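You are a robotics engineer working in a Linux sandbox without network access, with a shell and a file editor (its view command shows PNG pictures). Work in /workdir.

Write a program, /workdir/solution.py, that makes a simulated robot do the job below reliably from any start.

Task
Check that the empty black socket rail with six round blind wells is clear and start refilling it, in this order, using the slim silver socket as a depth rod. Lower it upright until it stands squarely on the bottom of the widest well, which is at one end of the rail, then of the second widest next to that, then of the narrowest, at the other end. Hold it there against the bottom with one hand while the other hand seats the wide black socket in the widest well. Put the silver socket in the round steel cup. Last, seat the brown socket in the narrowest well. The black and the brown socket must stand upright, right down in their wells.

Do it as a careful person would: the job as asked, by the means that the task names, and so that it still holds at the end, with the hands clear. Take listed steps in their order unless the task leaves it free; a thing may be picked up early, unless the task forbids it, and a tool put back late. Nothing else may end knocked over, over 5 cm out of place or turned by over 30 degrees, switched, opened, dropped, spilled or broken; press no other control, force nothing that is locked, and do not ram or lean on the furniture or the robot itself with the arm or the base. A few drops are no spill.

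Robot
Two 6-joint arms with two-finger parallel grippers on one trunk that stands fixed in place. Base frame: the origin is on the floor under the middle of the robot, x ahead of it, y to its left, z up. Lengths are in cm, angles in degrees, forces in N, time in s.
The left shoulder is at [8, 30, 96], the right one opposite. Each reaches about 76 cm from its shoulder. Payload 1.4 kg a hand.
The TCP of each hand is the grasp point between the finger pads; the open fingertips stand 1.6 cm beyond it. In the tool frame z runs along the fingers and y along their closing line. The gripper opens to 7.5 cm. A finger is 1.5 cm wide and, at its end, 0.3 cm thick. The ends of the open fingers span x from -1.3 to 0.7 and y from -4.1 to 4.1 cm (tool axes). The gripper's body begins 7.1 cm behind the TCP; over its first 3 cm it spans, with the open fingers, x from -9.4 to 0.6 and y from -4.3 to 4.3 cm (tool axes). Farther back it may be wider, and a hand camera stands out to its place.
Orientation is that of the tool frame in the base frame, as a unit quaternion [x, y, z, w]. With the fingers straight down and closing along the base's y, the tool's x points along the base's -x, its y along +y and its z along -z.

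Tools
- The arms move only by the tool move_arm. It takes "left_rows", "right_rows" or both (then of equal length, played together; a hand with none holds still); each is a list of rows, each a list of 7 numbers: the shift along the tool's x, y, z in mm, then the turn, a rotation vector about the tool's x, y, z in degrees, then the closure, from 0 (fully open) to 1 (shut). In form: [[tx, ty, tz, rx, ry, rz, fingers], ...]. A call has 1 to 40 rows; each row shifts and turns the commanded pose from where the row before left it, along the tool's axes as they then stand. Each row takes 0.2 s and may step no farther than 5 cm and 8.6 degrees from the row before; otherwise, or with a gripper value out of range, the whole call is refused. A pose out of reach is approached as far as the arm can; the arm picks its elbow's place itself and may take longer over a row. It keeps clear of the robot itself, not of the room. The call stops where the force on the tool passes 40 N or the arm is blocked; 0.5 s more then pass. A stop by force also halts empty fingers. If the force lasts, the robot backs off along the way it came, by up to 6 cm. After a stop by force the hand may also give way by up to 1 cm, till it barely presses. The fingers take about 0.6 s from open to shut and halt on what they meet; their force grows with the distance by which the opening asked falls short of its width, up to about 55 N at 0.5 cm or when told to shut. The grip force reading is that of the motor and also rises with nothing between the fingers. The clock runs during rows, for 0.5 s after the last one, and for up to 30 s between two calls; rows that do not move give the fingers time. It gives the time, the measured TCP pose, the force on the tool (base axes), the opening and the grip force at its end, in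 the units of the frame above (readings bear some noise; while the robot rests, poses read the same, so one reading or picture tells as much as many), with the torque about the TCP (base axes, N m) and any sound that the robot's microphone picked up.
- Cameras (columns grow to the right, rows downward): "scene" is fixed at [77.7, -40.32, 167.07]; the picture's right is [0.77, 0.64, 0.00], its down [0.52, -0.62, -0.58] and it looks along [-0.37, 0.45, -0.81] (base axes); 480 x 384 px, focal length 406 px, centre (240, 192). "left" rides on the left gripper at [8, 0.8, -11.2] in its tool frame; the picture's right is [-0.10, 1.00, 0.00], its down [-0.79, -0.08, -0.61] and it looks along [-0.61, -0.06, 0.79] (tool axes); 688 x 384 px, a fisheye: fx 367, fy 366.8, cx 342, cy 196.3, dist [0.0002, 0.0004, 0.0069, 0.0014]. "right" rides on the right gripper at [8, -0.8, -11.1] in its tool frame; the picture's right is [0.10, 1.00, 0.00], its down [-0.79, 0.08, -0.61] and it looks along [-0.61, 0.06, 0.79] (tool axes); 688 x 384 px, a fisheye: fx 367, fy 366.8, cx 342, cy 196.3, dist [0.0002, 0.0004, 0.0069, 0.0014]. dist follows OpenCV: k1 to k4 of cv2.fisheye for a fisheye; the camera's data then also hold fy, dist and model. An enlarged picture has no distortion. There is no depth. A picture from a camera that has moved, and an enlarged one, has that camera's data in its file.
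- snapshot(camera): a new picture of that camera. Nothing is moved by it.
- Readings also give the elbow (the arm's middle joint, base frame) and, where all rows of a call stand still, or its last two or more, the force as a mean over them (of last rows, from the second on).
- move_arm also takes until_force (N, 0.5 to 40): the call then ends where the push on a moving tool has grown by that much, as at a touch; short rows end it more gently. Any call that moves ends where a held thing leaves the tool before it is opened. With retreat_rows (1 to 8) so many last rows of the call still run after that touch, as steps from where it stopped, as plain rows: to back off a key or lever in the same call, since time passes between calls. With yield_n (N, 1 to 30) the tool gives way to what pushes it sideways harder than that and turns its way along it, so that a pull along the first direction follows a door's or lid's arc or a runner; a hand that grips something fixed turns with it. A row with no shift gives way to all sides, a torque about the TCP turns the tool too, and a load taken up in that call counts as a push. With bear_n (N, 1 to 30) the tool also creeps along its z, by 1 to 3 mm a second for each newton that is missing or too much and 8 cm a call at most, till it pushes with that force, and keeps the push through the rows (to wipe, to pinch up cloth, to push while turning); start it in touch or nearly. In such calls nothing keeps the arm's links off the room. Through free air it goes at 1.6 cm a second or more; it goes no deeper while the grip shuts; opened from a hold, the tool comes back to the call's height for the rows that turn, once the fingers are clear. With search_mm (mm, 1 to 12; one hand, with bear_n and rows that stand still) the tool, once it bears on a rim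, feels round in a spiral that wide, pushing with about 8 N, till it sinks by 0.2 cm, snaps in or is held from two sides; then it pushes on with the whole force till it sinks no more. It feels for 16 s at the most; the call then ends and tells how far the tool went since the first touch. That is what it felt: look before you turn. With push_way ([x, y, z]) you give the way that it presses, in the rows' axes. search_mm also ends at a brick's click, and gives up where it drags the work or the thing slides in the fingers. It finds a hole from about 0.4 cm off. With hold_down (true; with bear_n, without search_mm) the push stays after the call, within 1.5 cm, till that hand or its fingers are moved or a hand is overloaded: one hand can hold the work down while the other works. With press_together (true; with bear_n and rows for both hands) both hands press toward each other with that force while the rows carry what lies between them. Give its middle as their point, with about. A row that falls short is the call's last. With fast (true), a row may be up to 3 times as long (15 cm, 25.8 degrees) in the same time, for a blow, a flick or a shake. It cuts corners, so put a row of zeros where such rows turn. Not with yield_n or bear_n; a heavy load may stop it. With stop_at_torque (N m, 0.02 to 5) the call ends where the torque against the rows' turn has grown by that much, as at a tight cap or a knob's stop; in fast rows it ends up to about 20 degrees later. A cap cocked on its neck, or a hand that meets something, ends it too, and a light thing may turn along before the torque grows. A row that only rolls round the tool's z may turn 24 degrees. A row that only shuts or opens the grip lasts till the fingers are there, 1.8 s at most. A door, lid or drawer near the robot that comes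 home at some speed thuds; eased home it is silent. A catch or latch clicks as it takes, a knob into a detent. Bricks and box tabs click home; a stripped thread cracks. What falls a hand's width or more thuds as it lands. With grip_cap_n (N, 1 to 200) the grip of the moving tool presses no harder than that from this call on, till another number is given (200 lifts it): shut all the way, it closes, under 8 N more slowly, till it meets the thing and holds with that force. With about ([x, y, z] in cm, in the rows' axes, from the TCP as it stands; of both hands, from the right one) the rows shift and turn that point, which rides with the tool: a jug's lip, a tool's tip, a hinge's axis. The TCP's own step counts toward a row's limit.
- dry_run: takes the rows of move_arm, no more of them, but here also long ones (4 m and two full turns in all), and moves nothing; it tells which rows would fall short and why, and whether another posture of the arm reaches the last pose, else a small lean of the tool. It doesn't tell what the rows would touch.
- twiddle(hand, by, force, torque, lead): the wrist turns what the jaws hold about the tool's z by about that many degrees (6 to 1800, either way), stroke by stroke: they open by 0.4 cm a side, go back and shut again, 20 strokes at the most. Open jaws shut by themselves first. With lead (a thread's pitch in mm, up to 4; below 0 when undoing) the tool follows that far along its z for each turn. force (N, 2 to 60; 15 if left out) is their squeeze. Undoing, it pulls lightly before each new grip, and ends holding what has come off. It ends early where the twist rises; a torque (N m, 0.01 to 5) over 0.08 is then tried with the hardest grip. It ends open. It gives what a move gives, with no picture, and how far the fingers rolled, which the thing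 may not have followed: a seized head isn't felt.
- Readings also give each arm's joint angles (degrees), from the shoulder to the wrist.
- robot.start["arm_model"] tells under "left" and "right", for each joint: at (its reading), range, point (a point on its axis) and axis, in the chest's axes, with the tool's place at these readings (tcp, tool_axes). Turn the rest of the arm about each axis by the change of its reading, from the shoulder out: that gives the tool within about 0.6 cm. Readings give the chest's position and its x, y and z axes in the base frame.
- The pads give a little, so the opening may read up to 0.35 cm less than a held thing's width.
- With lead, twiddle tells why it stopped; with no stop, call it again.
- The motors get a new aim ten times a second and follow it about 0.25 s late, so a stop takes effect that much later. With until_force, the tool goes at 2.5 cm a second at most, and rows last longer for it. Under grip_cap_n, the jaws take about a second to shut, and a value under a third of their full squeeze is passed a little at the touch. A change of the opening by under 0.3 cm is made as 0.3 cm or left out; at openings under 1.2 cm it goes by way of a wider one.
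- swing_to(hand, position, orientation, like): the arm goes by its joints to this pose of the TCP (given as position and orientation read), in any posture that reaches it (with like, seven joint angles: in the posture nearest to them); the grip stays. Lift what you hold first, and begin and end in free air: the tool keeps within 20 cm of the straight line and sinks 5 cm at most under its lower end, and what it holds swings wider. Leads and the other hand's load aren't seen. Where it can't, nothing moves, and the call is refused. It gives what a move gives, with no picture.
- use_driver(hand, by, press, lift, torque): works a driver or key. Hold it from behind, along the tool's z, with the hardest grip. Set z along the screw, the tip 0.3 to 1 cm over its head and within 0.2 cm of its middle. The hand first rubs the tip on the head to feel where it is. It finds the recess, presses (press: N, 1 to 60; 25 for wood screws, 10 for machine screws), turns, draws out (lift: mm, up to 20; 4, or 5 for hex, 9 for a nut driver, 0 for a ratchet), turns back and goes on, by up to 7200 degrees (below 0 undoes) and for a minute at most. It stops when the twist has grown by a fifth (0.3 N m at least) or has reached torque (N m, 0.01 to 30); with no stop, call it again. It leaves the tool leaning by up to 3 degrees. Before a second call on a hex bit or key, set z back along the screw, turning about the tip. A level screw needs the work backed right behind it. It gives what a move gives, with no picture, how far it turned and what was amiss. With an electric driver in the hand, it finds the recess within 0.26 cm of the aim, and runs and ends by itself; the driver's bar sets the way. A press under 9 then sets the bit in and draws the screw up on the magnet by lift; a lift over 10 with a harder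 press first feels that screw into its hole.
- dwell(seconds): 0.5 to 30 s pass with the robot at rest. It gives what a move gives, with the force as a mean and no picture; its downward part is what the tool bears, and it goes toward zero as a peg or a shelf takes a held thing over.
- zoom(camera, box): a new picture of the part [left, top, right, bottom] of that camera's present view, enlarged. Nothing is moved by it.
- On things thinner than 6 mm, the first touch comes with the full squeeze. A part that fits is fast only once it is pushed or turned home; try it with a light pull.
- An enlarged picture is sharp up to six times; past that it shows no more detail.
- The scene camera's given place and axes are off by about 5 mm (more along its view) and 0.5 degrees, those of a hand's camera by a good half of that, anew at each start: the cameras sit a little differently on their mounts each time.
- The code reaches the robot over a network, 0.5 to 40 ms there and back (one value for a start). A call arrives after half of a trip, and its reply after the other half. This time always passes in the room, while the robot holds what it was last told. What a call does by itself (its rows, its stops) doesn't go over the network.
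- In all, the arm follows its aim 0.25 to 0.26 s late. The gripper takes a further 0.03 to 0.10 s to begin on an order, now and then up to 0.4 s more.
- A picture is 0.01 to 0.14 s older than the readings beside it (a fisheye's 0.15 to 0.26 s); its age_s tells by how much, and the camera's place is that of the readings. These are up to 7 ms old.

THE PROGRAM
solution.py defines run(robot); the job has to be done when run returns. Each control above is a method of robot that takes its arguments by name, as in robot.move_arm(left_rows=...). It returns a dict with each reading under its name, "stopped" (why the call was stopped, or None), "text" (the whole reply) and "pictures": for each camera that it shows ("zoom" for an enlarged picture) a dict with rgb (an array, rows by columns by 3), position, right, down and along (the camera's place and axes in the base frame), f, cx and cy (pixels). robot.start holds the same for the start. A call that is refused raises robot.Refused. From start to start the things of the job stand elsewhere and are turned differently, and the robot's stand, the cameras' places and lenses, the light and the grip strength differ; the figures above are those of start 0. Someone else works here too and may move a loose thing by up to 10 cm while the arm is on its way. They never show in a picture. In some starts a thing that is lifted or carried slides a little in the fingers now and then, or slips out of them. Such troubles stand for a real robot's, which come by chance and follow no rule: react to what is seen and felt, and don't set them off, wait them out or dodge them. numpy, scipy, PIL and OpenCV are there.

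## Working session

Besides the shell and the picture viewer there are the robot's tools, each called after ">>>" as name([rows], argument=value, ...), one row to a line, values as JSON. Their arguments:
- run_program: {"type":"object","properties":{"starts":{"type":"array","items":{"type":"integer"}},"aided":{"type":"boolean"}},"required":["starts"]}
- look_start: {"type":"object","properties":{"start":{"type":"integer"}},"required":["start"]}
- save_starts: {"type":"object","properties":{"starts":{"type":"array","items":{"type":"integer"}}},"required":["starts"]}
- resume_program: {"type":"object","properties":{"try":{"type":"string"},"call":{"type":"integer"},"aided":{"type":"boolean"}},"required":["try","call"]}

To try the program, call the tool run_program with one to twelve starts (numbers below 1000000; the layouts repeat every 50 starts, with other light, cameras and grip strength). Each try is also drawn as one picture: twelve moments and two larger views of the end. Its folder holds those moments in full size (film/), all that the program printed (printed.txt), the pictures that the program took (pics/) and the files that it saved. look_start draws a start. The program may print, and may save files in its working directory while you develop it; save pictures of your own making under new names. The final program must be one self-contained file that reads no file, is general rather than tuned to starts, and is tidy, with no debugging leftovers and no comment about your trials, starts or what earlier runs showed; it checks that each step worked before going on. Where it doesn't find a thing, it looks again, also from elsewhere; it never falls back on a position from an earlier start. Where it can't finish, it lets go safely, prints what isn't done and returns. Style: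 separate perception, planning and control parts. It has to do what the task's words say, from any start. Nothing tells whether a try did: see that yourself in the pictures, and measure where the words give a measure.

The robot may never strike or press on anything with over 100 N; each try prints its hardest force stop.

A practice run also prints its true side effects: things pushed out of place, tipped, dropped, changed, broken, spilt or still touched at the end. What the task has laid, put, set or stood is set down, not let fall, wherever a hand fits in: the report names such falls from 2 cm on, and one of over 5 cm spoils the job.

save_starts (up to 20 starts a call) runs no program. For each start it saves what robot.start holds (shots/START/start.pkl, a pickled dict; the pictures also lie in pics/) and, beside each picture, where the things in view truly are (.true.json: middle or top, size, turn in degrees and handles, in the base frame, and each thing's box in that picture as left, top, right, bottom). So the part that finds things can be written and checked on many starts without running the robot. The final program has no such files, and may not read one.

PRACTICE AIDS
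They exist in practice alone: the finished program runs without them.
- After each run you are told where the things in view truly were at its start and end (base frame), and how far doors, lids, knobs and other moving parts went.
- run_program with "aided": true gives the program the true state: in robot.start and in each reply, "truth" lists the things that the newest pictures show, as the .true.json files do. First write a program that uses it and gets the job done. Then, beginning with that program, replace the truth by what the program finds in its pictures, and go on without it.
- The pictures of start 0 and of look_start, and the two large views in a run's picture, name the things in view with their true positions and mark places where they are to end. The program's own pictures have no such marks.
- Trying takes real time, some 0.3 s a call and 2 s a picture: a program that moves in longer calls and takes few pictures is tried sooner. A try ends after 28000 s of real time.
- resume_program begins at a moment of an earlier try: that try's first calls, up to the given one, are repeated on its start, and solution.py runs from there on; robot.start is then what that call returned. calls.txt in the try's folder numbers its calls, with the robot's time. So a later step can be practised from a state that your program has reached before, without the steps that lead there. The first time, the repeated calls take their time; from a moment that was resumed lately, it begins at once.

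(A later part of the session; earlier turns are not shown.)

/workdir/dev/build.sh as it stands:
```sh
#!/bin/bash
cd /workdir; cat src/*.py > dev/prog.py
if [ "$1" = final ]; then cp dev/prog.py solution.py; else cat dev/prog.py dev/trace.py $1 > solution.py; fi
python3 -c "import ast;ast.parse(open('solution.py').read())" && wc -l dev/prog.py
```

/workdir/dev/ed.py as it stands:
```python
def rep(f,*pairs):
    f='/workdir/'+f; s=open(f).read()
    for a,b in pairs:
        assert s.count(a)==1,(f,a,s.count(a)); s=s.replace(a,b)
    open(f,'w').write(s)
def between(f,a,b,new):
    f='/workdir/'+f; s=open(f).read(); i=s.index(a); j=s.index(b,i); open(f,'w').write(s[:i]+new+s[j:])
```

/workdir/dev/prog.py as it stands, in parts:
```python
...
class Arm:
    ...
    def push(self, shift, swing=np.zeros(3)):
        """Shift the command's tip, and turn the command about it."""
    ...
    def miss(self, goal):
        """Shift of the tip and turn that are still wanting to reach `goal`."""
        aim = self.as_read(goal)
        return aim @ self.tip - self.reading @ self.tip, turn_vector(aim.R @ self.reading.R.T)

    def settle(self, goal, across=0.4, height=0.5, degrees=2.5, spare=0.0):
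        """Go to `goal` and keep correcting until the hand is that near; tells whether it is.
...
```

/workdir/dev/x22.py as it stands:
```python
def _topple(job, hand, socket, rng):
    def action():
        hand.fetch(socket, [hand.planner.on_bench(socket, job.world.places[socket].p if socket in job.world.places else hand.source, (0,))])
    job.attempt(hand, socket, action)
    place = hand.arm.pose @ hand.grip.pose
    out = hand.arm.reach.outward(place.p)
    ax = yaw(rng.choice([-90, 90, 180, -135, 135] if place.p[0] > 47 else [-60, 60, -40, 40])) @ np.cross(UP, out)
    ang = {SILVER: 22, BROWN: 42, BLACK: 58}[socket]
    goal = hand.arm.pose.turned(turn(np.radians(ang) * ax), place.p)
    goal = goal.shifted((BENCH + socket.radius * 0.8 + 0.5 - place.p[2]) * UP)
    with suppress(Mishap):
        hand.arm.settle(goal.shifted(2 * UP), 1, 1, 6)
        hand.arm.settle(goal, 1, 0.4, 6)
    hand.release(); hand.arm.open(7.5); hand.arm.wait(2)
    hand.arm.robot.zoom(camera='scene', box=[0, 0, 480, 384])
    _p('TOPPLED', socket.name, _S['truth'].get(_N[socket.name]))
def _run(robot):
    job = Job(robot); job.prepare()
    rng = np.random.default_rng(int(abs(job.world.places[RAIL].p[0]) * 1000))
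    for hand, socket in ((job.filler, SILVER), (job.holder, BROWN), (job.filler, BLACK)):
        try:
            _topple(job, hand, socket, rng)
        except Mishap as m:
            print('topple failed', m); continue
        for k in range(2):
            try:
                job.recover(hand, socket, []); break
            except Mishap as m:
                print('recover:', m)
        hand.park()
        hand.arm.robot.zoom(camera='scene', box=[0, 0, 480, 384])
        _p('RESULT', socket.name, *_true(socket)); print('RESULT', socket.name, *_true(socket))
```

View /tmp/sv.png

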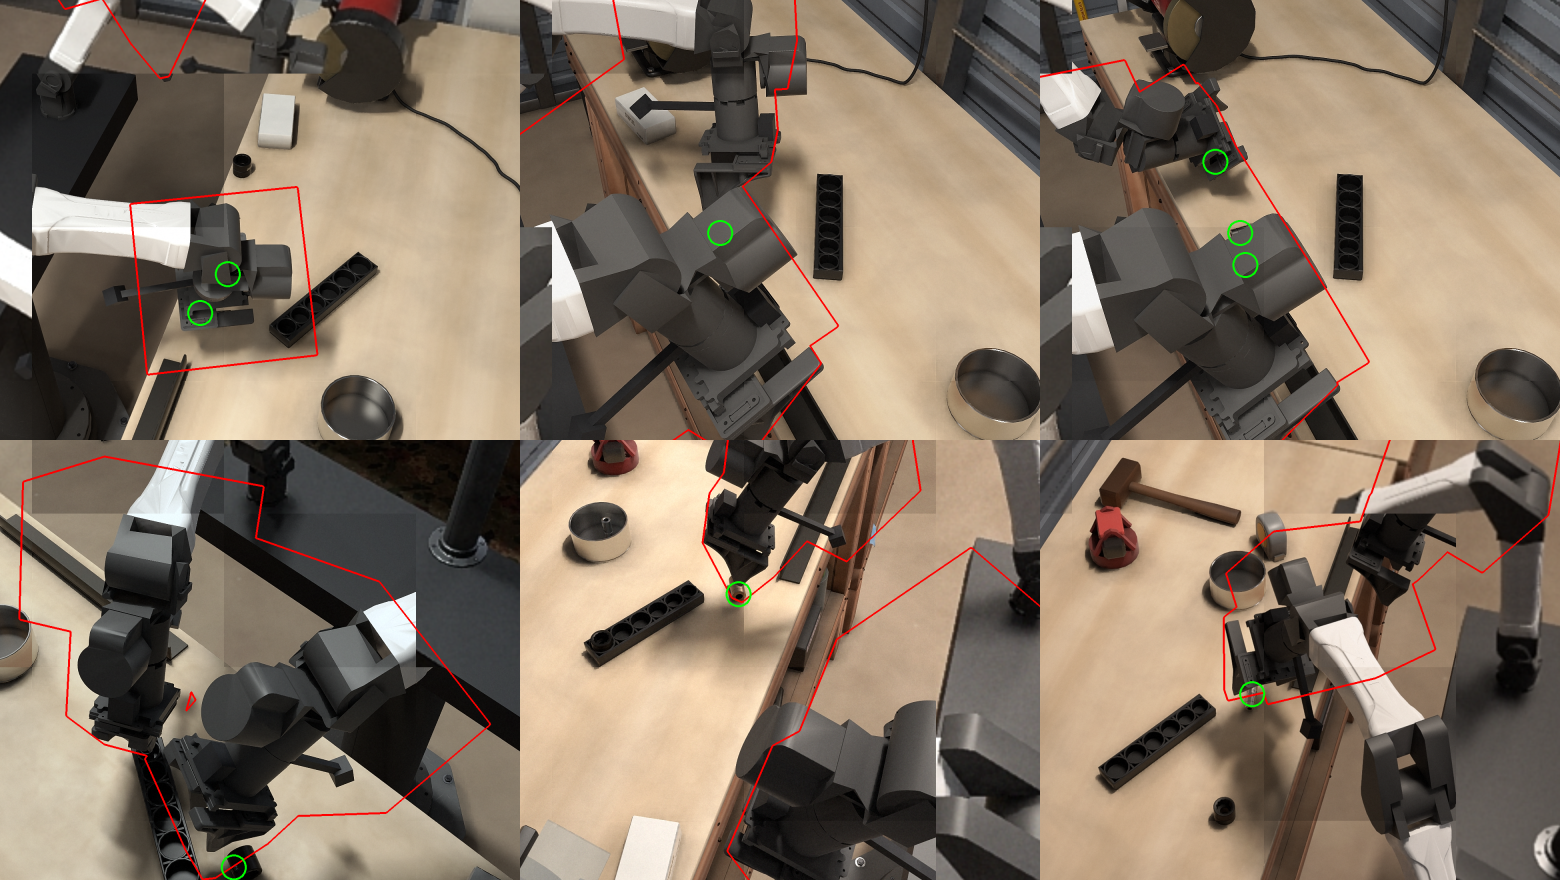

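```bash
cd /workdir; grep -c . /tmp/f_hand.txt; grep -E "FALSE|-  True" /tmp/f_hand.txt; pkill -f t_fallen; cat runs/02[4-9]*/trace.txt runs/03[01]*/trace.txt | grep MISHAP | sed -E 's/MISHAP [0-9]+ //; s/(left|right|silver|black|brown) //g' | sort | uniq -c | sort -rn
python3 - <<'E'
import sys; sys.path.insert(0,'dev')
from ed import rep
rep('dev/x22.py',
('''        hand.arm.settle(goal, 1, 0.4, 6)
''','''        hand.arm.push(*hand.arm.miss(goal))
'''),
("for k in range(2):","for k in range(3):"))
E
dev/build.sh dev/x22.py
```

```text
25
     20 Mishap: the socket is not where it was.
      5 Mishap: the hand can't get where it should.
      4 Mishap: the arm stopped: stopped in row 4 (hand): the held thing the tool; the commanded pose is now the measured one.
      2 Mishap: the socket does not stand squarely on the bottom of the well.
      2 Mishap: the hand did not get round the socket.
      1 Mishap: the socket does not stand down in its well.
      1 Mishap: the hand has no way to take the socket.
      1 Mishap: the arm stopped: stopped in row 8 (hand): the held thing the tool; the commanded pose is now the measured one.
      1 Mishap: the arm stopped: stopped in row 6 (hand): the held thing the tool; the commanded pose is now the measured one.
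      1 Mishap: the arm stopped: stopped in row 5 (hand): the held thing the tool; the commanded pose is now the measured one.
      1 Mishap: the arm stopped: stopped in row 3 (hand): the held thing the tool; the commanded pose is now the measured one.
      1 Mishap: the arm stopped: stopped in row 11 (hand): the held thing the tool; the commanded pose is now the measured one.
      1 Mishap: the arm stopped: stopped in row 10 (hand): the held thing the tool; the commanded pose is now the measured one.
      1 Gave up (the hand did not get round the socket). Not done: seat the socket while the one is held down; put the socket in the cup; seat the socket.
1617 dev/prog.py
```

>>> run_program(starts=[211,218,223,228,234,237], aided=true)

```text
start 211: the program ran to its end; ended at 913 s after 464 calls; force stops 0; side effects: none; picture: runs/033_start211/film.png
truly, at the start (base frame, cm): deep socket middle [51.5, -1.9, 88.5], turned -4.0 degrees; 21 mm well of the 14 to 21 mm rail top [67.0, 6.9, 86.4], turned -120.0 degrees; 19 mm well of the 14 to 21 mm rail top [65.2, 3.8, 86.4], turned -120.0 degrees; 14 mm well of the 14 to 21 mm rail top [58.8, -7.3, 86.4], turned -120.0 degrees; impact socket middle [47.9, 15.8, 87.5], turned -179.0 degrees; steel parts cup middle [71.1, -19.0, 88.5], turned 162.0 degrees; wrench socket middle [50.0, -22.1, 88.0], turned 70.0 degrees; angle iron middle [44.5, -36.3, 87.5], turned -90.0 degrees; box of staples middle [46.5, 36.0, 87.7], turned -80.0 degrees; wire wheel middle [58.0, 44.5, 98.5], turned to 0.0 degrees (shut 0.0, open 360.0); tape measure middle [58.9, -46.8, 89.5], turned -50.0 degrees; grinder switch middle [51.1, 56.0, 89.6], turned to -0.0 degrees (shut 0.0, open 50.0); socket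 rail middle [63.0, 0.0, 87.1], turned -120.0 degrees
truly, at the end (base frame, cm): deep socket middle [51.8, 5.2, 88.5], turned -48.0 degrees; 21 mm well of the 14 to 21 mm rail top [67.0, 6.9, 86.4], turned -120.0 degrees; 19 mm well of the 14 to 21 mm rail top [65.2, 3.8, 86.4], turned -120.0 degrees; 14 mm well of the 14 to 21 mm rail top [58.8, -7.3, 86.4], turned -120.0 degrees; impact socket middle [9.4, 16.8, 6.1], turned -93.0 degrees; steel parts cup middle [71.1, -19.0, 88.5], turned 162.0 degrees; wrench socket middle [48.5, -21.5, 88.1], turned 65.0 degrees; angle iron middle [44.5, -36.3, 87.5], turned -90.0 degrees; box of staples middle [46.5, 36.0, 87.7], turned -80.0 degrees; wire wheel middle [58.0, 44.5, 98.5], turned to 0.0 degrees (shut 0.0, open 360.0); tape measure middle [58.9, -46.8, 89.5], turned -50.0 degrees; grinder switch middle [51.1, 56.0, 89.6], turned to -0.0 degrees (shut 0.0, open 50.0)
truly, parts that move: wire wheel turns from 0 (shut) to 360 (open) degrees: 0 at the start, 0 to 0 on the way, 0 at the end; grinder switch turns from 0 (shut) to 50 (open) degrees: -0 at the start, -0 to -0 on the way, -0 at the end
90 recover: the silver socket is not where it was
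303 RESULT silver socket [51.8  5.2 88.5] 0
350 recover: the right hand has no way to take the brown socket
394 recover: not to be seen: brown socket
396 recover: the socket rail is not where it was
398 RESULT brown socket [ 48.5 -21.5  88.1] 53
432 recover: the left hand can't get where it should
436 recover: the left hand can't get where it should
463 recover: the left hand has no way to take the black socket
464 RESULT black socket [ 9.4 16.8  6.1] 90

start 218: the program ran to its end; ended at 537 s after 292 calls; force stops 0; side effects: none; picture: runs/033_start218/film.png
truly, at the start (base frame, cm): deep socket middle [40.4, 7.6, 88.5], turned -58.0 degrees; 21 mm well of the 14 to 21 mm rail top [62.0, 6.9, 86.4], turned -120.0 degrees; 19 mm well of the 14 to 21 mm rail top [60.2, 3.8, 86.4], turned -120.0 degrees; 14 mm well of the 14 to 21 mm rail top [53.8, -7.3, 86.4], turned -120.0 degrees; impact socket middle [60.9, 18.7, 87.5], turned -82.0 degrees; steel parts cup middle [62.2, -28.2, 88.5], turned 101.0 degrees; wrench socket middle [44.1, -7.9, 88.0], turned -107.0 degrees; angle iron middle [39.5, -36.3, 87.5], turned -90.0 degrees; box of staples middle [41.5, 36.0, 87.7], turned -80.0 degrees; wire wheel eye shield middle [43.4, 44.5, 107.3], turned to -0.0 degrees (shut 0.0, open 70.0); wire wheel middle [53.0, 44.5, 98.5], turned to 0.0 degrees (shut 0.0, open 360.0); tape measure middle [53.9, -46.8, 89.5], turned -50.0 degrees; grinder switch middle [46.1, 56.0, 89.6], turned to -0.0 degrees (shut 0.0, open 50.0); socket rail middle [58.0, 0.0, 87.1], turned -120.0 degrees; grinding wheel eye shield middle [43.4, 67.5, 107.3], turned to -0.0 degrees (shut 0.0, open 70.0); grinding wheel middle [53.0, 67.5, 98.5], turned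 to 0.0 degrees (shut 0.0, open 360.0)
truly, at the end (base frame, cm): deep socket middle [43.6, 3.3, 88.5], turned 79.0 degrees; 21 mm well of the 14 to 21 mm rail top [62.2, 6.6, 86.4], turned -120.0 degrees; 19 mm well of the 14 to 21 mm rail top [60.3, 3.4, 86.4], turned -120.0 degrees; 14 mm well of the 14 to 21 mm rail top [53.9, -7.7, 86.4], turned -120.0 degrees; impact socket middle [62.2, 20.2, 87.5], turned -94.0 degrees; steel parts cup middle [62.2, -28.2, 88.5], turned 101.0 degrees; wrench socket middle [40.2, -9.4, 88.0], turned -123.0 degrees; wire wheel eye shield middle [43.4, 44.5, 107.3], turned to -0.0 degrees (shut 0.0, open 70.0); box of staples middle [41.5, 36.0, 87.7], turned -80.0 degrees; angle iron middle [39.5, -36.3, 87.5], turned -90.0 degrees; wire wheel middle [53.0, 44.5, 98.5], turned to 0.0 degrees (shut 0.0, open 360.0); grinder switch middle [46.1, 56.0, 89.6], turned to -0.0 degrees (shut 0.0, open 50.0); tape measure middle [53.9, -46.8, 89.5], turned -50.0 degrees; grinding wheel eye shield middle [43.4, 67.5, 107.3], turned to -0.0 degrees (shut 0.0, open 70.0); socket rail middle [58.2, -0.4, 87.1], turned -120.0 degrees; grinding wheel middle [53.0, 67.5, 98.5], turned to 0.0 degrees (shut 0.0, open 360.0)
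truly, parts that move: wire wheel eye shield turns from 0 (shut) to 70 (open) degrees: -0 at the start, -0 to -0 on the way, -0 at the end; wire wheel turns from 0 (shut) to 360 (open) degrees: 0 at the start, 0 to 0 on the way, 0 at the end; grinder switch turns from 0 (shut) to 50 (open) degrees: -0 at the start, -0 to -0 on the way, -0 at the end; grinding wheel eye shield turns from 0 (shut) to 70 (open) degrees: -0 at the start, -0 to -0 on the way, -0 at the end; grinding wheel turns from 0 (shut) to 360 (open) degrees: 0 at the start, 0 to 0 on the way, 0 at the end
188 RESULT silver socket [43.6  3.3 88.5] 0
245 RESULT brown socket [40.2 -9.4 88. ] 0
292 RESULT black socket [62.2 20.2 87.5] 0

start 223: the program ran to its end; ended at 811 s after 436 calls; force stops 1, the hardest at 41 N; side effects: none; picture: runs/033_start223/film.png
truly, at the start (base frame, cm): deep socket middle [45.5, 0.7, 88.5], turned 171.0 degrees; 21 mm well of the 14 to 21 mm rail top [67.0, 6.9, 86.4], turned -120.0 degrees; 19 mm well of the 14 to 21 mm rail top [65.2, 3.8, 86.4], turned -120.0 degrees; 14 mm well of the 14 to 21 mm rail top [58.8, -7.3, 86.4], turned -120.0 degrees; impact socket middle [43.4, 23.4, 87.5], turned 79.0 degrees; steel parts cup middle [71.2, -19.1, 88.5], turned 48.0 degrees; wrench socket middle [49.1, -10.1, 88.0], turned -97.0 degrees; angle iron middle [44.5, -36.3, 87.5], turned -90.0 degrees; box of staples middle [46.5, 36.0, 87.7], turned -80.0 degrees; wire wheel eye shield middle [48.4, 44.5, 107.3], turned to -0.0 degrees (shut 0.0, open 70.0); wire wheel middle [58.0, 44.5, 98.5], turned to 0.0 degrees (shut 0.0, open 360.0); tape measure middle [58.9, -46.8, 89.5], turned -50.0 degrees; grinder switch middle [51.1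, 56.0, 89.6], turned to -0.0 degrees (shut 0.0, open 50.0); socket rail middle [63.0, 0.0, 87.1], turned -120.0 degrees; grinding wheel eye shield middle [48.4, 67.5, 107.3], turned to -0.0 degrees (shut 0.0, open 70.0); grinding wheel middle [58.0, 67.5, 98.5], turned to 0.0 degrees (shut 0.0, open 360.0)
truly, at the end (base frame, cm): deep socket middle [46.1, 2.7, 88.5], turned -74.0 degrees; 21 mm well of the 14 to 21 mm rail top [67.0, 6.9, 86.4], turned -120.0 degrees; 19 mm well of the 14 to 21 mm rail top [65.2, 3.8, 86.4], turned -120.0 degrees; 14 mm well of the 14 to 21 mm rail top [58.8, -7.3, 86.4], turned -120.0 degrees; impact socket middle [104.9, 13.6, 6.5], turned 85.0 degrees; steel parts cup middle [71.2, -19.1, 88.5], turned 48.0 degrees; wrench socket middle [47.1, -5.8, 87.1], turned -165.0 degrees; angle iron middle [44.5, -36.2, 87.5], turned -90.0 degrees; box of staples middle [46.5, 36.0, 87.7], turned -80.0 degrees; wire wheel eye shield middle [48.4, 44.5, 107.3], turned to -0.0 degrees (shut 0.0, open 70.0); wire wheel middle [58.0, 44.5, 98.5], turned to 0.0 degrees (shut 0.0, open 360.0); grinder switch middle [51.1, 56.0, 89.6], turned to -0.0 degrees (shut 0.0, open 50.0); tape measure middle [58.9, -46.8, 89.5], turned -50.0 degrees; grinding wheel eye shield middle [48.4, 67.5, 107.3], turned to -0.0 degrees (shut 0.0, open 70.0)
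truly, parts that move: wire wheel eye shield turns from 0 (shut) to 70 (open) degrees: -0 at the start, -0 to -0 on the way, -0 at the end; wire wheel turns from 0 (shut) to 360 (open) degrees: 0 at the start, 0 to 0 on the way, 0 at the end; grinder switch turns from 0 (shut) to 50 (open) degrees: -0 at the start, -0 to -0 on the way, -0 at the end; grinding wheel eye shield turns from 0 (shut) to 70 (open) degrees: -0 at the start, -0 to -0 on the way, -0 at the end; grinding wheel turns from 0 (shut) to 360 (open) degrees: 0 at the start, 0 to 0 on the way, 0 at the end
115 recover: the left hand can't get where it should
130 recover: the left hand can't get where it should
202 RESULT silver socket [46.1  2.7 88.5] 0
312 recover: the right arm stopped: stopped in row 3 (right hand): the force on the tool passed its limit at 41 N (the readings are from after the stop); the commanded pose is now the measured one
347 recover: the right arm stopped: stopped in row 3 (right hand): the arm was blocked (hand on something outside); the commanded pose is now the measured one
382 recover: the right arm stopped: stopped in row 3 (right hand): the arm was blocked (hand on something outside); the commanded pose is now the measured one
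387 RESULT brown socket [47.1 -5.8 87.1] 90
420 recover: the left hand can't get where it should
424 recover: the left hand can't get where it should
428 recover: the left hand can't get where it should
436 RESULT black socket [104.9  13.6   6.5] 0

start 228: the program ran to its end; ended at 747 s after 419 calls; force stops 0; side effects: none; picture: runs/033_start228/film.png
truly, at the start (base frame, cm): deep socket middle [47.0, -10.0, 88.5], turned -92.0 degrees; 21 mm well of the 14 to 21 mm rail top [62.0, 6.9, 86.4], turned -120.0 degrees; 19 mm well of the 14 to 21 mm rail top [60.2, 3.8, 86.4], turned -120.0 degrees; 14 mm well of the 14 to 21 mm rail top [53.8, -7.3, 86.4], turned -120.0 degrees; impact socket middle [44.2, 8.7, 87.5], turned 41.0 degrees; steel parts cup middle [56.4, -34.6, 88.5], turned 47.0 degrees; wrench socket middle [45.3, -20.0, 88.0], turned -106.0 degrees; angle iron middle [39.5, -36.3, 87.5], turned -90.0 degrees; box of staples middle [41.5, 36.0, 87.7], turned -80.0 degrees; wire wheel middle [53.0, 44.5, 98.5], turned to 0.0 degrees (shut 0.0, open 360.0); tape measure middle [53.9, -46.8, 89.5], turned -50.0 degrees; grinder switch middle [46.1, 56.0, 89.6], turned to -0.0 degrees (shut 0.0, open 50.0); socket rail middle [58.0, 0.0, 87.1], turned -120.0 degrees; grinding wheel middle [53.0, 67.5, 98.5], turned to 0.0 degrees (shut 0.0, open 360.0)
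truly, at the end (base frame, cm): deep socket middle [51.9, 5.7, 88.5], turned -21.0 degrees; 21 mm well of the 14 to 21 mm rail top [62.0, 6.9, 86.4], turned -120.0 degrees; 19 mm well of the 14 to 21 mm rail top [60.2, 3.8, 86.4], turned -120.0 degrees; 14 mm well of the 14 to 21 mm rail top [53.8, -7.3, 86.4], turned -120.0 degrees; impact socket middle [38.0, 11.4, 87.5], turned 46.0 degrees; steel parts cup middle [56.4, -34.6, 88.5], turned 47.0 degrees; wrench socket middle [48.9, -18.1, 88.0], turned 39.0 degrees; box of staples middle [41.5, 36.0, 87.7], turned -80.0 degrees; angle iron middle [39.5, -36.3, 87.5], turned -90.0 degrees; wire wheel middle [53.0, 44.5, 98.5], turned to 0.0 degrees (shut 0.0, open 360.0); grinder switch middle [46.1, 56.0, 89.6], turned to -0.0 degrees (shut 0.0, open 50.0); tape measure middle [53.9, -46.8, 89.5], turned -50.0 degrees; grinding wheel middle [53.0, 67.5, 98.5], turned to 0.0 degrees (shut 0.0, open 360.0)
truly, parts that move: wire wheel turns from 0 (shut) to 360 (open) degrees: 0 at the start, 0 to 0 on the way, 0 at the end; grinder switch turns from 0 (shut) to 50 (open) degrees: -0 at the start, -0 to -0 on the way, -0 at the end; grinding wheel turns from 0 (shut) to 360 (open) degrees: 0 at the start, 0 to 0 on the way, 0 at the end
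199 RESULT silver socket [51.9  5.7 88.5] 0
205 Mishap: the brown socket is not where it was.
370 RESULT brown socket [ 48.9 -18.1  88. ] 0
403 recover: the left hand can't get where it should
407 recover: the left hand can't get where it should
411 recover: the left hand can't get where it should
419 RESULT black socket [38.  11.4 87.5] 0

start 234: the program ran to its end; ended at 783 s after 459 calls; force stops 0; side effects: none; picture: runs/033_start234/film.png
truly, at the start (base frame, cm): deep socket middle [40.5, 5.9, 88.5], turned 160.0 degrees; 21 mm well of the 14 to 21 mm rail top [62.0, 6.9, 86.4], turned -120.0 degrees; 19 mm well of the 14 to 21 mm rail top [60.2, 3.8, 86.4], turned -120.0 degrees; 14 mm well of the 14 to 21 mm rail top [53.8, -7.3, 86.4], turned -120.0 degrees; impact socket middle [49.0, 19.8, 87.5], turned 159.0 degrees; steel parts cup middle [61.1, -34.1, 88.5], turned -85.0 degrees; wrench socket middle [41.4, -2.9, 88.0], turned 76.0 degrees; angle iron middle [39.5, -36.3, 87.5], turned -90.0 degrees; box of staples middle [41.5, 36.0, 87.7], turned -80.0 degrees; wire wheel eye shield middle [43.4, 44.5, 107.3], turned to -0.0 degrees (shut 0.0, open 70.0); wire wheel middle [53.0, 44.5, 98.5], turned to 0.0 degrees (shut 0.0, open 360.0); tape measure middle [53.9, -46.8, 89.5], turned -50.0 degrees; grinder switch middle [46.1, 56.0, 89.6], turned to -0.0 degrees (shut 0.0, open 50.0); socket rail middle [58.0, 0.0, 87.1], turned -120.0 degrees; grinding wheel eye shield middle [43.4, 67.5, 107.3], turned to -0.0 degrees (shut 0.0, open 70.0); grinding wheel middle [53.0, 67.5, 98.5], turned to 0.0 degrees (shut 0.0, open 360.0)
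truly, at the end (base frame, cm): deep socket middle [39.6, 10.5, 86.7], turned -9.0 degrees; 21 mm well of the 14 to 21 mm rail top [62.0, 6.9, 86.4], turned -120.0 degrees; 19 mm well of the 14 to 21 mm rail top [60.2, 3.8, 86.4], turned -120.0 degrees; 14 mm well of the 14 to 21 mm rail top [53.8, -7.3, 86.4], turned -120.0 degrees; impact socket middle [54.0, 19.9, 87.5], turned 77.0 degrees; steel parts cup middle [61.1, -34.1, 88.5], turned -85.0 degrees; wrench socket middle [40.7, -2.8, 88.0], turned 84.0 degrees; angle iron middle [39.5, -36.3, 87.5], turned -90.0 degrees; wire wheel eye shield middle [43.4, 44.5, 107.3], turned to -0.0 degrees (shut 0.0, open 70.0); box of staples middle [41.5, 36.0, 87.7], turned -80.0 degrees; wire wheel middle [53.0, 44.5, 98.5], turned to 0.0 degrees (shut 0.0, open 360.0); tape measure middle [53.9, -46.8, 89.5], turned -50.0 degrees; grinder switch middle [46.1, 56.0, 89.6], turned to -0.0 degrees (shut 0.0, open 50.0); grinding wheel eye shield middle [43.4, 67.5, 107.3], turned to -0.0 degrees (shut 0.0, open 70.0)
truly, parts that move: wire wheel eye shield turns from 0 (shut) to 70 (open) degrees: -0 at the start, -0 to -0 on the way, -0 at the end; wire wheel turns from 0 (shut) to 360 (open) degrees: 0 at the start, 0 to 0 on the way, 0 at the end; grinder switch turns from 0 (shut) to 50 (open) degrees: -0 at the start, -0 to -0 on the way, -0 at the end; grinding wheel eye shield turns from 0 (shut) to 70 (open) degrees: -0 at the start, -0 to -0 on the way, -0 at the end; grinding wheel turns from 0 (shut) to 360 (open) degrees: 0 at the start, 0 to 0 on the way, 0 at the end
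200 RESULT silver socket [40.2 13.8 88.5] 0
244 RESULT brown socket [40.7 -2.8 88. ] 0
459 RESULT black socket [54.  19.9 87.5] 0

start 237: the program ran to its end; ended at 1145 s after 611 calls; force stops 0; side effects: none; picture: runs/033_start237/film.png
truly, at the start (base frame, cm): deep socket middle [47.3, 6.6, 88.5], turned 23.0 degrees; 21 mm well of the 14 to 21 mm rail top [62.0, 6.9, 86.4], turned -120.0 degrees; 19 mm well of the 14 to 21 mm rail top [60.2, 3.8, 86.4], turned -120.0 degrees; 14 mm well of the 14 to 21 mm rail top [53.8, -7.3, 86.4], turned -120.0 degrees; impact socket middle [43.6, 14.0, 87.5], turned 57.0 degrees; steel parts cup middle [64.2, -32.7, 88.5], turned 95.0 degrees; wrench socket middle [56.8, -16.2, 88.0], turned 65.0 degrees; angle iron middle [39.5, -36.3, 87.5], turned -90.0 degrees; box of staples middle [41.5, 36.0, 87.7], turned -80.0 degrees; wire wheel eye shield middle [43.4, 44.5, 107.3], turned to -0.0 degrees (shut 0.0, open 70.0); wire wheel middle [53.0, 44.5, 98.5], turned to 0.0 degrees (shut 0.0, open 360.0); tape measure middle [53.9, -46.8, 89.5], turned -50.0 degrees; grinder switch middle [46.1, 56.0, 89.6], turned to -0.0 degrees (shut 0.0, open 50.0); socket rail middle [58.0, 0.0, 87.1], turned -120.0 degrees; grinding wheel middle [53.0, 67.5, 98.5], turned to 0.0 degrees (shut 0.0, open 360.0)
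truly, at the end (base frame, cm): deep socket middle [48.6, 5.5, 88.5], turned -108.0 degrees; 21 mm well of the 14 to 21 mm rail top [62.0, 6.9, 86.4], turned -120.0 degrees; 19 mm well of the 14 to 21 mm rail top [60.2, 3.8, 86.4], turned -120.0 degrees; 14 mm well of the 14 to 21 mm rail top [53.8, -7.3, 86.4], turned -120.0 degrees; impact socket middle [43.0, 15.1, 87.5], turned 57.0 degrees; steel parts cup middle [64.2, -32.7, 88.5], turned 95.0 degrees; wrench socket middle [42.7, -15.0, 88.0], turned -131.0 degrees; box of staples middle [41.5, 36.0, 87.7], turned -80.0 degrees; wire wheel eye shield middle [43.4, 44.5, 107.3], turned to -0.0 degrees (shut 0.0, open 70.0); angle iron middle [40.1, -36.1, 87.5], turned -92.0 degrees; wire wheel middle [53.0, 44.5, 98.5], turned to 0.0 degrees (shut 0.0, open 360.0); grinder switch middle [46.1, 56.0, 89.6], turned to -0.0 degrees (shut 0.0, open 50.0); tape measure middle [53.9, -46.8, 89.5], turned -50.0 degrees; grinding wheel middle [53.0, 67.5, 98.5], turned to 0.0 degrees (shut 0.0, open 360.0)
truly, parts that move: wire wheel eye shield turns from 0 (shut) to 70 (open) degrees: -0 at the start, -0 to -0 on the way, -0 at the end; wire wheel turns from 0 (shut) to 360 (open) degrees: 0 at the start, 0 to 0 on the way, 0 at the end; grinder switch turns from 0 (shut) to 50 (open) degrees: -0 at the start, -0 to -0 on the way, -0 at the end; grinding wheel turns from 0 (shut) to 360 (open) degrees: 0 at the start, 0 to 0 on the way, 0 at the end
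179 RESULT silver socket [48.6  5.5 88.5] 0
185 Mishap: the brown socket is not where it was.
329 recover: the right arm stopped: stopped in row 5 (right hand): the held thing left the tool; the commanded pose is now the measured one
489 recover: the brown socket is not where it was
550 recover: the brown socket is not where it was
552 RESULT brown socket [ 42.7 -15.   88. ] 0
586 recover: the left hand can't get where it should
611 RESULT black socket [43.  15.1 87.5] 0
```

```bash
cd /workdir; cat dev/jm.py | head -20; python3 dev/jm.py runs/033_start228 394 419 left | cut -c1-190; echo; grep -nE "^ *(10[0-9]|11[0-9]|12[0-9]|130) |shunt|TOPPLED" runs/033_start223/trace.txt | cut -c1-170 | head -30; python3 dev/jm.py runs/033_start223 105 130 left | cut -c1-190
```

```text
import pickle, sys, numpy as np
from scipy.spatial.transform import Rotation as Ro
np.set_printoptions(suppress=True, precision=1, linewidth=200)
d=pickle.load(open(sys.argv[1]+'/trace.pkl','rb')); a,b=int(sys.argv[2]),int(sys.argv[3]); side=sys.argv[4]
for n,name,kw,o in d['moves']:
    if a<=n<=b and side+'_position' in o:
        R=Ro.from_quat(o[side+'_orientation']).as_matrix(); z=R[:,2]
        rows=np.array(kw.get(side+'_rows',[[0]*7]))
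        print(n,name[:4],len(rows),'cmd',rows[:,:6].sum(0),'p',np.array(o[side+'_position']),'hd %.0f tilt %.0f y %.0f'%(np.degrees(np.arctan2(z[1],z[0])),np.degrees(np.arccos(-z[2])),np.degrees(np.arctan2(R[1,1],R[0,1]))),'J',np.array(o[side+'_joint angles']),'F',np.array(o[side+'_ft_force']), o.get('stopped') or '')
394 move 13 cmd [25.9 10.1  9.2 13.8 21.1 -4. ] p [41.  12.6 91. ] hd -139 tilt 21 y 71 J [19.2 50.1  0.  53.5 87.3 71.8 -3.2] F [-0.7  0.2  0.5] 
395 move 12 cmd [22.4  8.4  5.5 12.3 20.2 -3.6] p [40.5 12.7 90.6] hd -140 tilt 23 y 72 J [18.8 50.   0.  55.1 87.1 70.6 -3.6] F [ 1.2 -0.4  0.8] 
396 move 4 cmd [0. 0. 0. 0. 0. 0.] p [40.4 12.8 90.7] hd -141 tilt 23 y 72 J [18.8 50.1  0.  55.  87.6 70.6 -3.7] F [-2.1  0.1 -0.1] 
397 move 4 cmd [0. 0. 0. 0. 0. 0.] p [40.4 12.7 90.7] hd -140 tilt 23 y 72 J [18.8 50.   0.  55.2 87.4 70.5 -3.8] F [ 1.1 -1.3  0.6] 
398 dwel 1 cmd [0 0 0 0 0 0] p [40.4 12.7 90.7] hd -140 tilt 23 y 72 J [18.8 50.   0.  55.2 87.4 70.5 -3.8] F [ 1.5 -0.8  0.3] 
400 dwel 1 cmd [0 0 0 0 0 0] p [40.4 12.7 90.7] hd -140 tilt 23 y 72 J [18.8 50.   0.  55.2 87.4 70.5 -3.8] F [ 0.5 -1.8  1.1] 
401 move 4 cmd [  6.7 -11.8 -32.3   0.    0.    0. ] p [40.2 12.8 90.7] hd -141 tilt 23 y 72 J [18.8 50.   0.  55.3 87.6 70.5 -3.8] F [ 2.5 -1.4  0.9] 
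402 move 4 cmd [  5.2 -11.6 -32.1  -0.1  -0.3   0.1] p [40.2 12.8 90.7] hd -141 tilt 23 y 72 J [18.7 49.9  0.  55.5 87.8 70.5 -3.6] F [ 3.6 -1.  -0.3] 
403 move 4 cmd [  4.1 -11.4 -32.1  -0.   -0.5   0.4] p [40.1 12.8 91.1] hd -140 tilt 23 y 72 J [18.7 49.1  0.  55.7 87.7 70.5 -3.7] F [ 5.5 -1.3  0.1] 
404 dwel 1 cmd [0 0 0 0 0 0] p [40.1 12.8 91.1] hd -140 tilt 23 y 72 J [18.7 49.1  0.  55.7 87.7 70.5 -3.7] F [ 5.2 -1.6  0.1] 
405 move 4 cmd [  5.9 -11.4 -31.3   0.    0.    0. ] p [40.1 12.8 91.3] hd -140 tilt 23 y 72 J [18.7 49.   0.  55.7 88.  70.5 -3.7] F [ 0.5 -0.8 -1. ] 
406 move 4 cmd [  4.9 -10.9 -30.   -0.   -0.1   0. ] p [40.  12.9 91.7] hd -139 tilt 23 y 72 J [18.7 47.8  0.  56.7 87.5 70.4 -3.6] F [ 5.5 -1.5  1.1] 
407 move 4 cmd [  3.1  -9.5 -26.7  -0.    0.5  -0.1] p [39.8 12.9 91.8] hd -139 tilt 23 y 72 J [18.7 47.7  0.  56.7 87.8 70.4 -3.6] F [ 2.3 -1.  -0.3] 
408 dwel 1 cmd [0 0 0 0 0 0] p [39.8 12.9 91.8] hd -139 tilt 23 y 72 J [18.7 47.6  0.  56.7 87.8 70.4 -3.6] F [ 4.2 -1.6 -0.1] 
409 move 4 cmd [  4.8  -9.  -24.8   0.    0.    0. ] p [39.9 12.9 92.2] hd -138 tilt 23 y 72 J [18.7 46.7  0.  57.2 87.5 70.3 -3.5] F [ 4.8 -2.7  0.1] 
410 move 4 cmd [  4.2  -7.8 -20.8  -0.1   0.7  -0.1] p [39.8 12.9 92.2] hd -138 tilt 23 y 72 J [18.7 46.6  0.  57.4 87.6 70.3 -3.5] F [ 4.6 -1.7  0.2] 
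411 move 4 cmd [  3.6  -7.3 -21.2  -0.1   0.6  -0.1] p [39.7 12.9 92.4] hd -138 tilt 23 y 72 J [18.7 46.3  0.  57.5 87.7 70.3 -3.5] F [ 5.  -1.4 -0.6] 
412 move 4 cmd [  4.2  -6.9 -19.1   0.    0.    0. ] p [39.6 12.9 92.9] hd -137 tilt 23 y 72 J [18.7 45.4  0.  58.  87.7 70.2 -3.2] F [12.3 -3.8  1.9] 
413 move 3 cmd [  2.7  -4.9 -15.3  -0.    0.5   0.2] p [39.5 12.9 93. ] hd -137 tilt 23 y 72 J [18.7 45.   0.  58.1 87.8 70.2 -3.2] F [ 5.3 -1.8  0.6] 
414 move 3 cmd [  1.4  -4.3 -13.8  -0.    0.5   0.2] p [39.4 12.9 93.2] hd -136 tilt 22 y 72 J [18.8 44.5  0.  58.5 87.7 70.2 -3. ] F [ 8.  -1.7  1.1] 
415 move 3 cmd [  0.5  -3.2 -12.4  -0.    0.7   0.2] p [39.3 12.9 93.3] hd -136 tilt 22 y 72 J [18.8 44.3  0.  58.7 87.7 70.2 -3. ] F [ 6.2 -1.6  1.3] 
416 move 3 cmd [-0.6 -1.9 -8.2 -0.   0.2  0.1] p [39.2 13.  93.4] hd -137 tilt 23 y 72 J [18.8 44.3  0.  58.6 88.1 70.2 -3. ] F [ 2.7 -0.6 -1.3] 
417 move 14 cmd [ 128.2  139.8 -104.1  -22.2  -32.9  -23.3] p [ 28.3  30.2 101.8] hd 5 tilt 20 y 97 J [ -0.5 -18.9   0.  111.5  67.5  91.5   6.3] F [ 1.9 -1.6  2.1] 
418 move 3 cmd [-12.9   3.   -2.9  -1.4  -0.2   2.5] p [ 28.8  30.7 102.2] hd 10 tilt 20 y 95 J [ -0.3 -17.    0.  109.2  68.4  93.1   4.1] F [-2.6  0.8 -3.2] 

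19:TOPPLED silver socket {'name': 'deep socket', 'centre': [47.7, 0.3, 86.7], 'size': [1.5, 1.5, 5.0], 'yaw': -75.0, 'tilt': 90, 'foot_top_z': [85.8, 87.7]}
27:  shunt (array([48.08, -0.86, 87.86]), array([44.14,  4.36, 87.86]), 'turn 60 tilt 30')
39:  112 find socket rail (array([63.19, -0.12, 86.  ]), array([ 0., -0.,  1.])) true [63.   0.  87.1] 0 -120.0 sc 0.96 sh 1.00 next 0.67
40:  112 find steel cup (array([ 71.29, -19.23,  86.  ]), array([ 0., -0.,  1.])) true [ 71.2 -19.1  88.5] 0 48.0 sc 0.74 sh 1.00 next 0.27
41:  112 find black socket (array([43.7 , 23.42, 87.5 ]), array([ 0., -0.,  1.])) true [43.4 23.4 87.5] 0 79.0 sc 0.76 sh 1.00 next 0.52
42:  112 find brown socket (array([ 49.25, -10.07,  88.  ]), array([-0., -0.,  1.])) true [ 49.1 -10.1  88. ] 0 -97.0 sc 0.70 sh 1.00 next 0.28
43:  112 find silver socket (array([44.85,  5.25, 86.77]), array([ 0.26,  0.97, -0.  ])) true [44.6  5.3 86.7] 90 -15.0 sc 0.87 sh 1.00 next 0.72
46:  115 settle l 3 calls EXC [-0.22  0.22  2.6 ] 4.9
47:115 END pick left t=213.9 silver socket [44.6  5.3 86.7] 90 rel [-4.61 18.58 -1.8 ] silver [-4.61 18.58 -1.8 ] 90 EXC
49:  127 find socket rail (array([63.19, -0.12, 86.  ]), array([ 0., -0.,  1.])) true [63.   0.  87.1] 0 -120.0 sc 0.96 sh 1.00 next 0.66
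50:  127 find steel cup (array([ 71.29, -19.23,  86.  ]), array([ 0., -0.,  1.])) true [ 71.2 -19.1  88.5] 0 48.0 sc 0.75 sh 1.00 next 0.27
51:  127 find black socket None true [43.4 23.4 87.5] 0 79.0 sc 0.51 sh 1.00 next 0.31
52:  127 find brown socket (array([ 49.25, -10.07,  88.  ]), array([ 0., -0.,  1.])) true [ 49.1 -10.1  88. ] 0 -97.0 sc 0.70 sh 1.00 next 0.29
53:  127 find silver socket None true [44.6  5.3 86.7] 90 -15.0 sc 0.33 sh 1.00 next 0.33
54:  130 settle l 3 calls EXC [-5.7   4.15  4.55] 92.4
95:TOPPLED brown socket {'name': 'wrench socket', 'centre': [49.8, -12.6, 87.7], 'size': [2.3, 2.2, 4.0], 'yaw': -113.0, 'tilt': 71, 'foot_top_z': [85.7, 89.7]}
103:  shunt (array([ 49.81, -12.03,  88.31]), array([46.88, -5.24, 88.31]), 'turn 6 tilt 20')
187:TOPPLED black socket {'name': 'impact socket', 'centre': [104.9, 13.6, 6.5], 'size': [3.2, 3.0, 3.0], 'yaw': 85.0, 'tilt': 0, 'foot_top_z': [5.0, 8.0]}
113 move 25 cmd [  21.2 -283.8  109.5   -3.1   53.7  -74.6] p [45.4  3.9 95.1] hd -115 tilt 23 y 161 J [20.5 47.6  0.  50.9 83.4 66.7 92.1] F [-8.   2.8 -3.7] 
114 move 5 cmd [ 15.3   8.1 -22.7  -1.7   7.4   2.7] p [45.   3.7 95. ] hd -117 tilt 25 y 161 J [20.4 47.6  0.  52.1 83.4 64.8 91.7] F [ 1.  -0.9 -1.2] 
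115 move 4 cmd [ 15.9   4.2 -23.7  -0.8   5.4   2.9] p [44.8  3.6 95.3] hd -117 tilt 27 y 161 J [20.3 47.4  0.  52.4 83.4 63.6 91.1] F [ 5.7 -2.3 -0.4] 
116 dwel 1 cmd [0 0 0 0 0 0] p [44.8  3.6 95.3] hd -117 tilt 27 y 161 J [20.3 47.4  0.  52.4 83.4 63.6 91.1] F [ 5.3 -2.4 -0.4] 
117 move 3 cmd [ 1.9  0.3 -3.9  0.   0.   0. ] p [44.8  3.6 95.6] hd -116 tilt 27 y 161 J [20.2 47.   0.  52.4 83.4 63.5 91.1] F [ 5.1 -2.9 -1.4] 
128 move 32 cmd [ 56.7  61.2 -70.   -3.6 -41.9 110.1] p [44.3  3.9 96. ] hd -115 tilt 26 y 156 J [20.4 46.   0.  52.7 83.6 64.6 86.1] F [ 5.3 -1.9 -0.3] 
129 move 31 cmd [ 56.1  54.7 -66.7  -4.7 -39.3 105.3] p [43.4  4.3 96.4] hd -115 tilt 23 y 149 J [21.2 44.4  0.  53.3 83.8 67.5 79.4] F [ 5.4 -2.4  0. ] 
130 move 29 cmd [ 52.5  46.2 -62.7  -4.5 -36.2  97.6] p [42.5  4.8 97. ] hd -113 tilt 19 y 138 J [22.6 42.7  0.  53.3 84.2 71.2 70.1] F [ 4.8 -2.6  0.1] 
```

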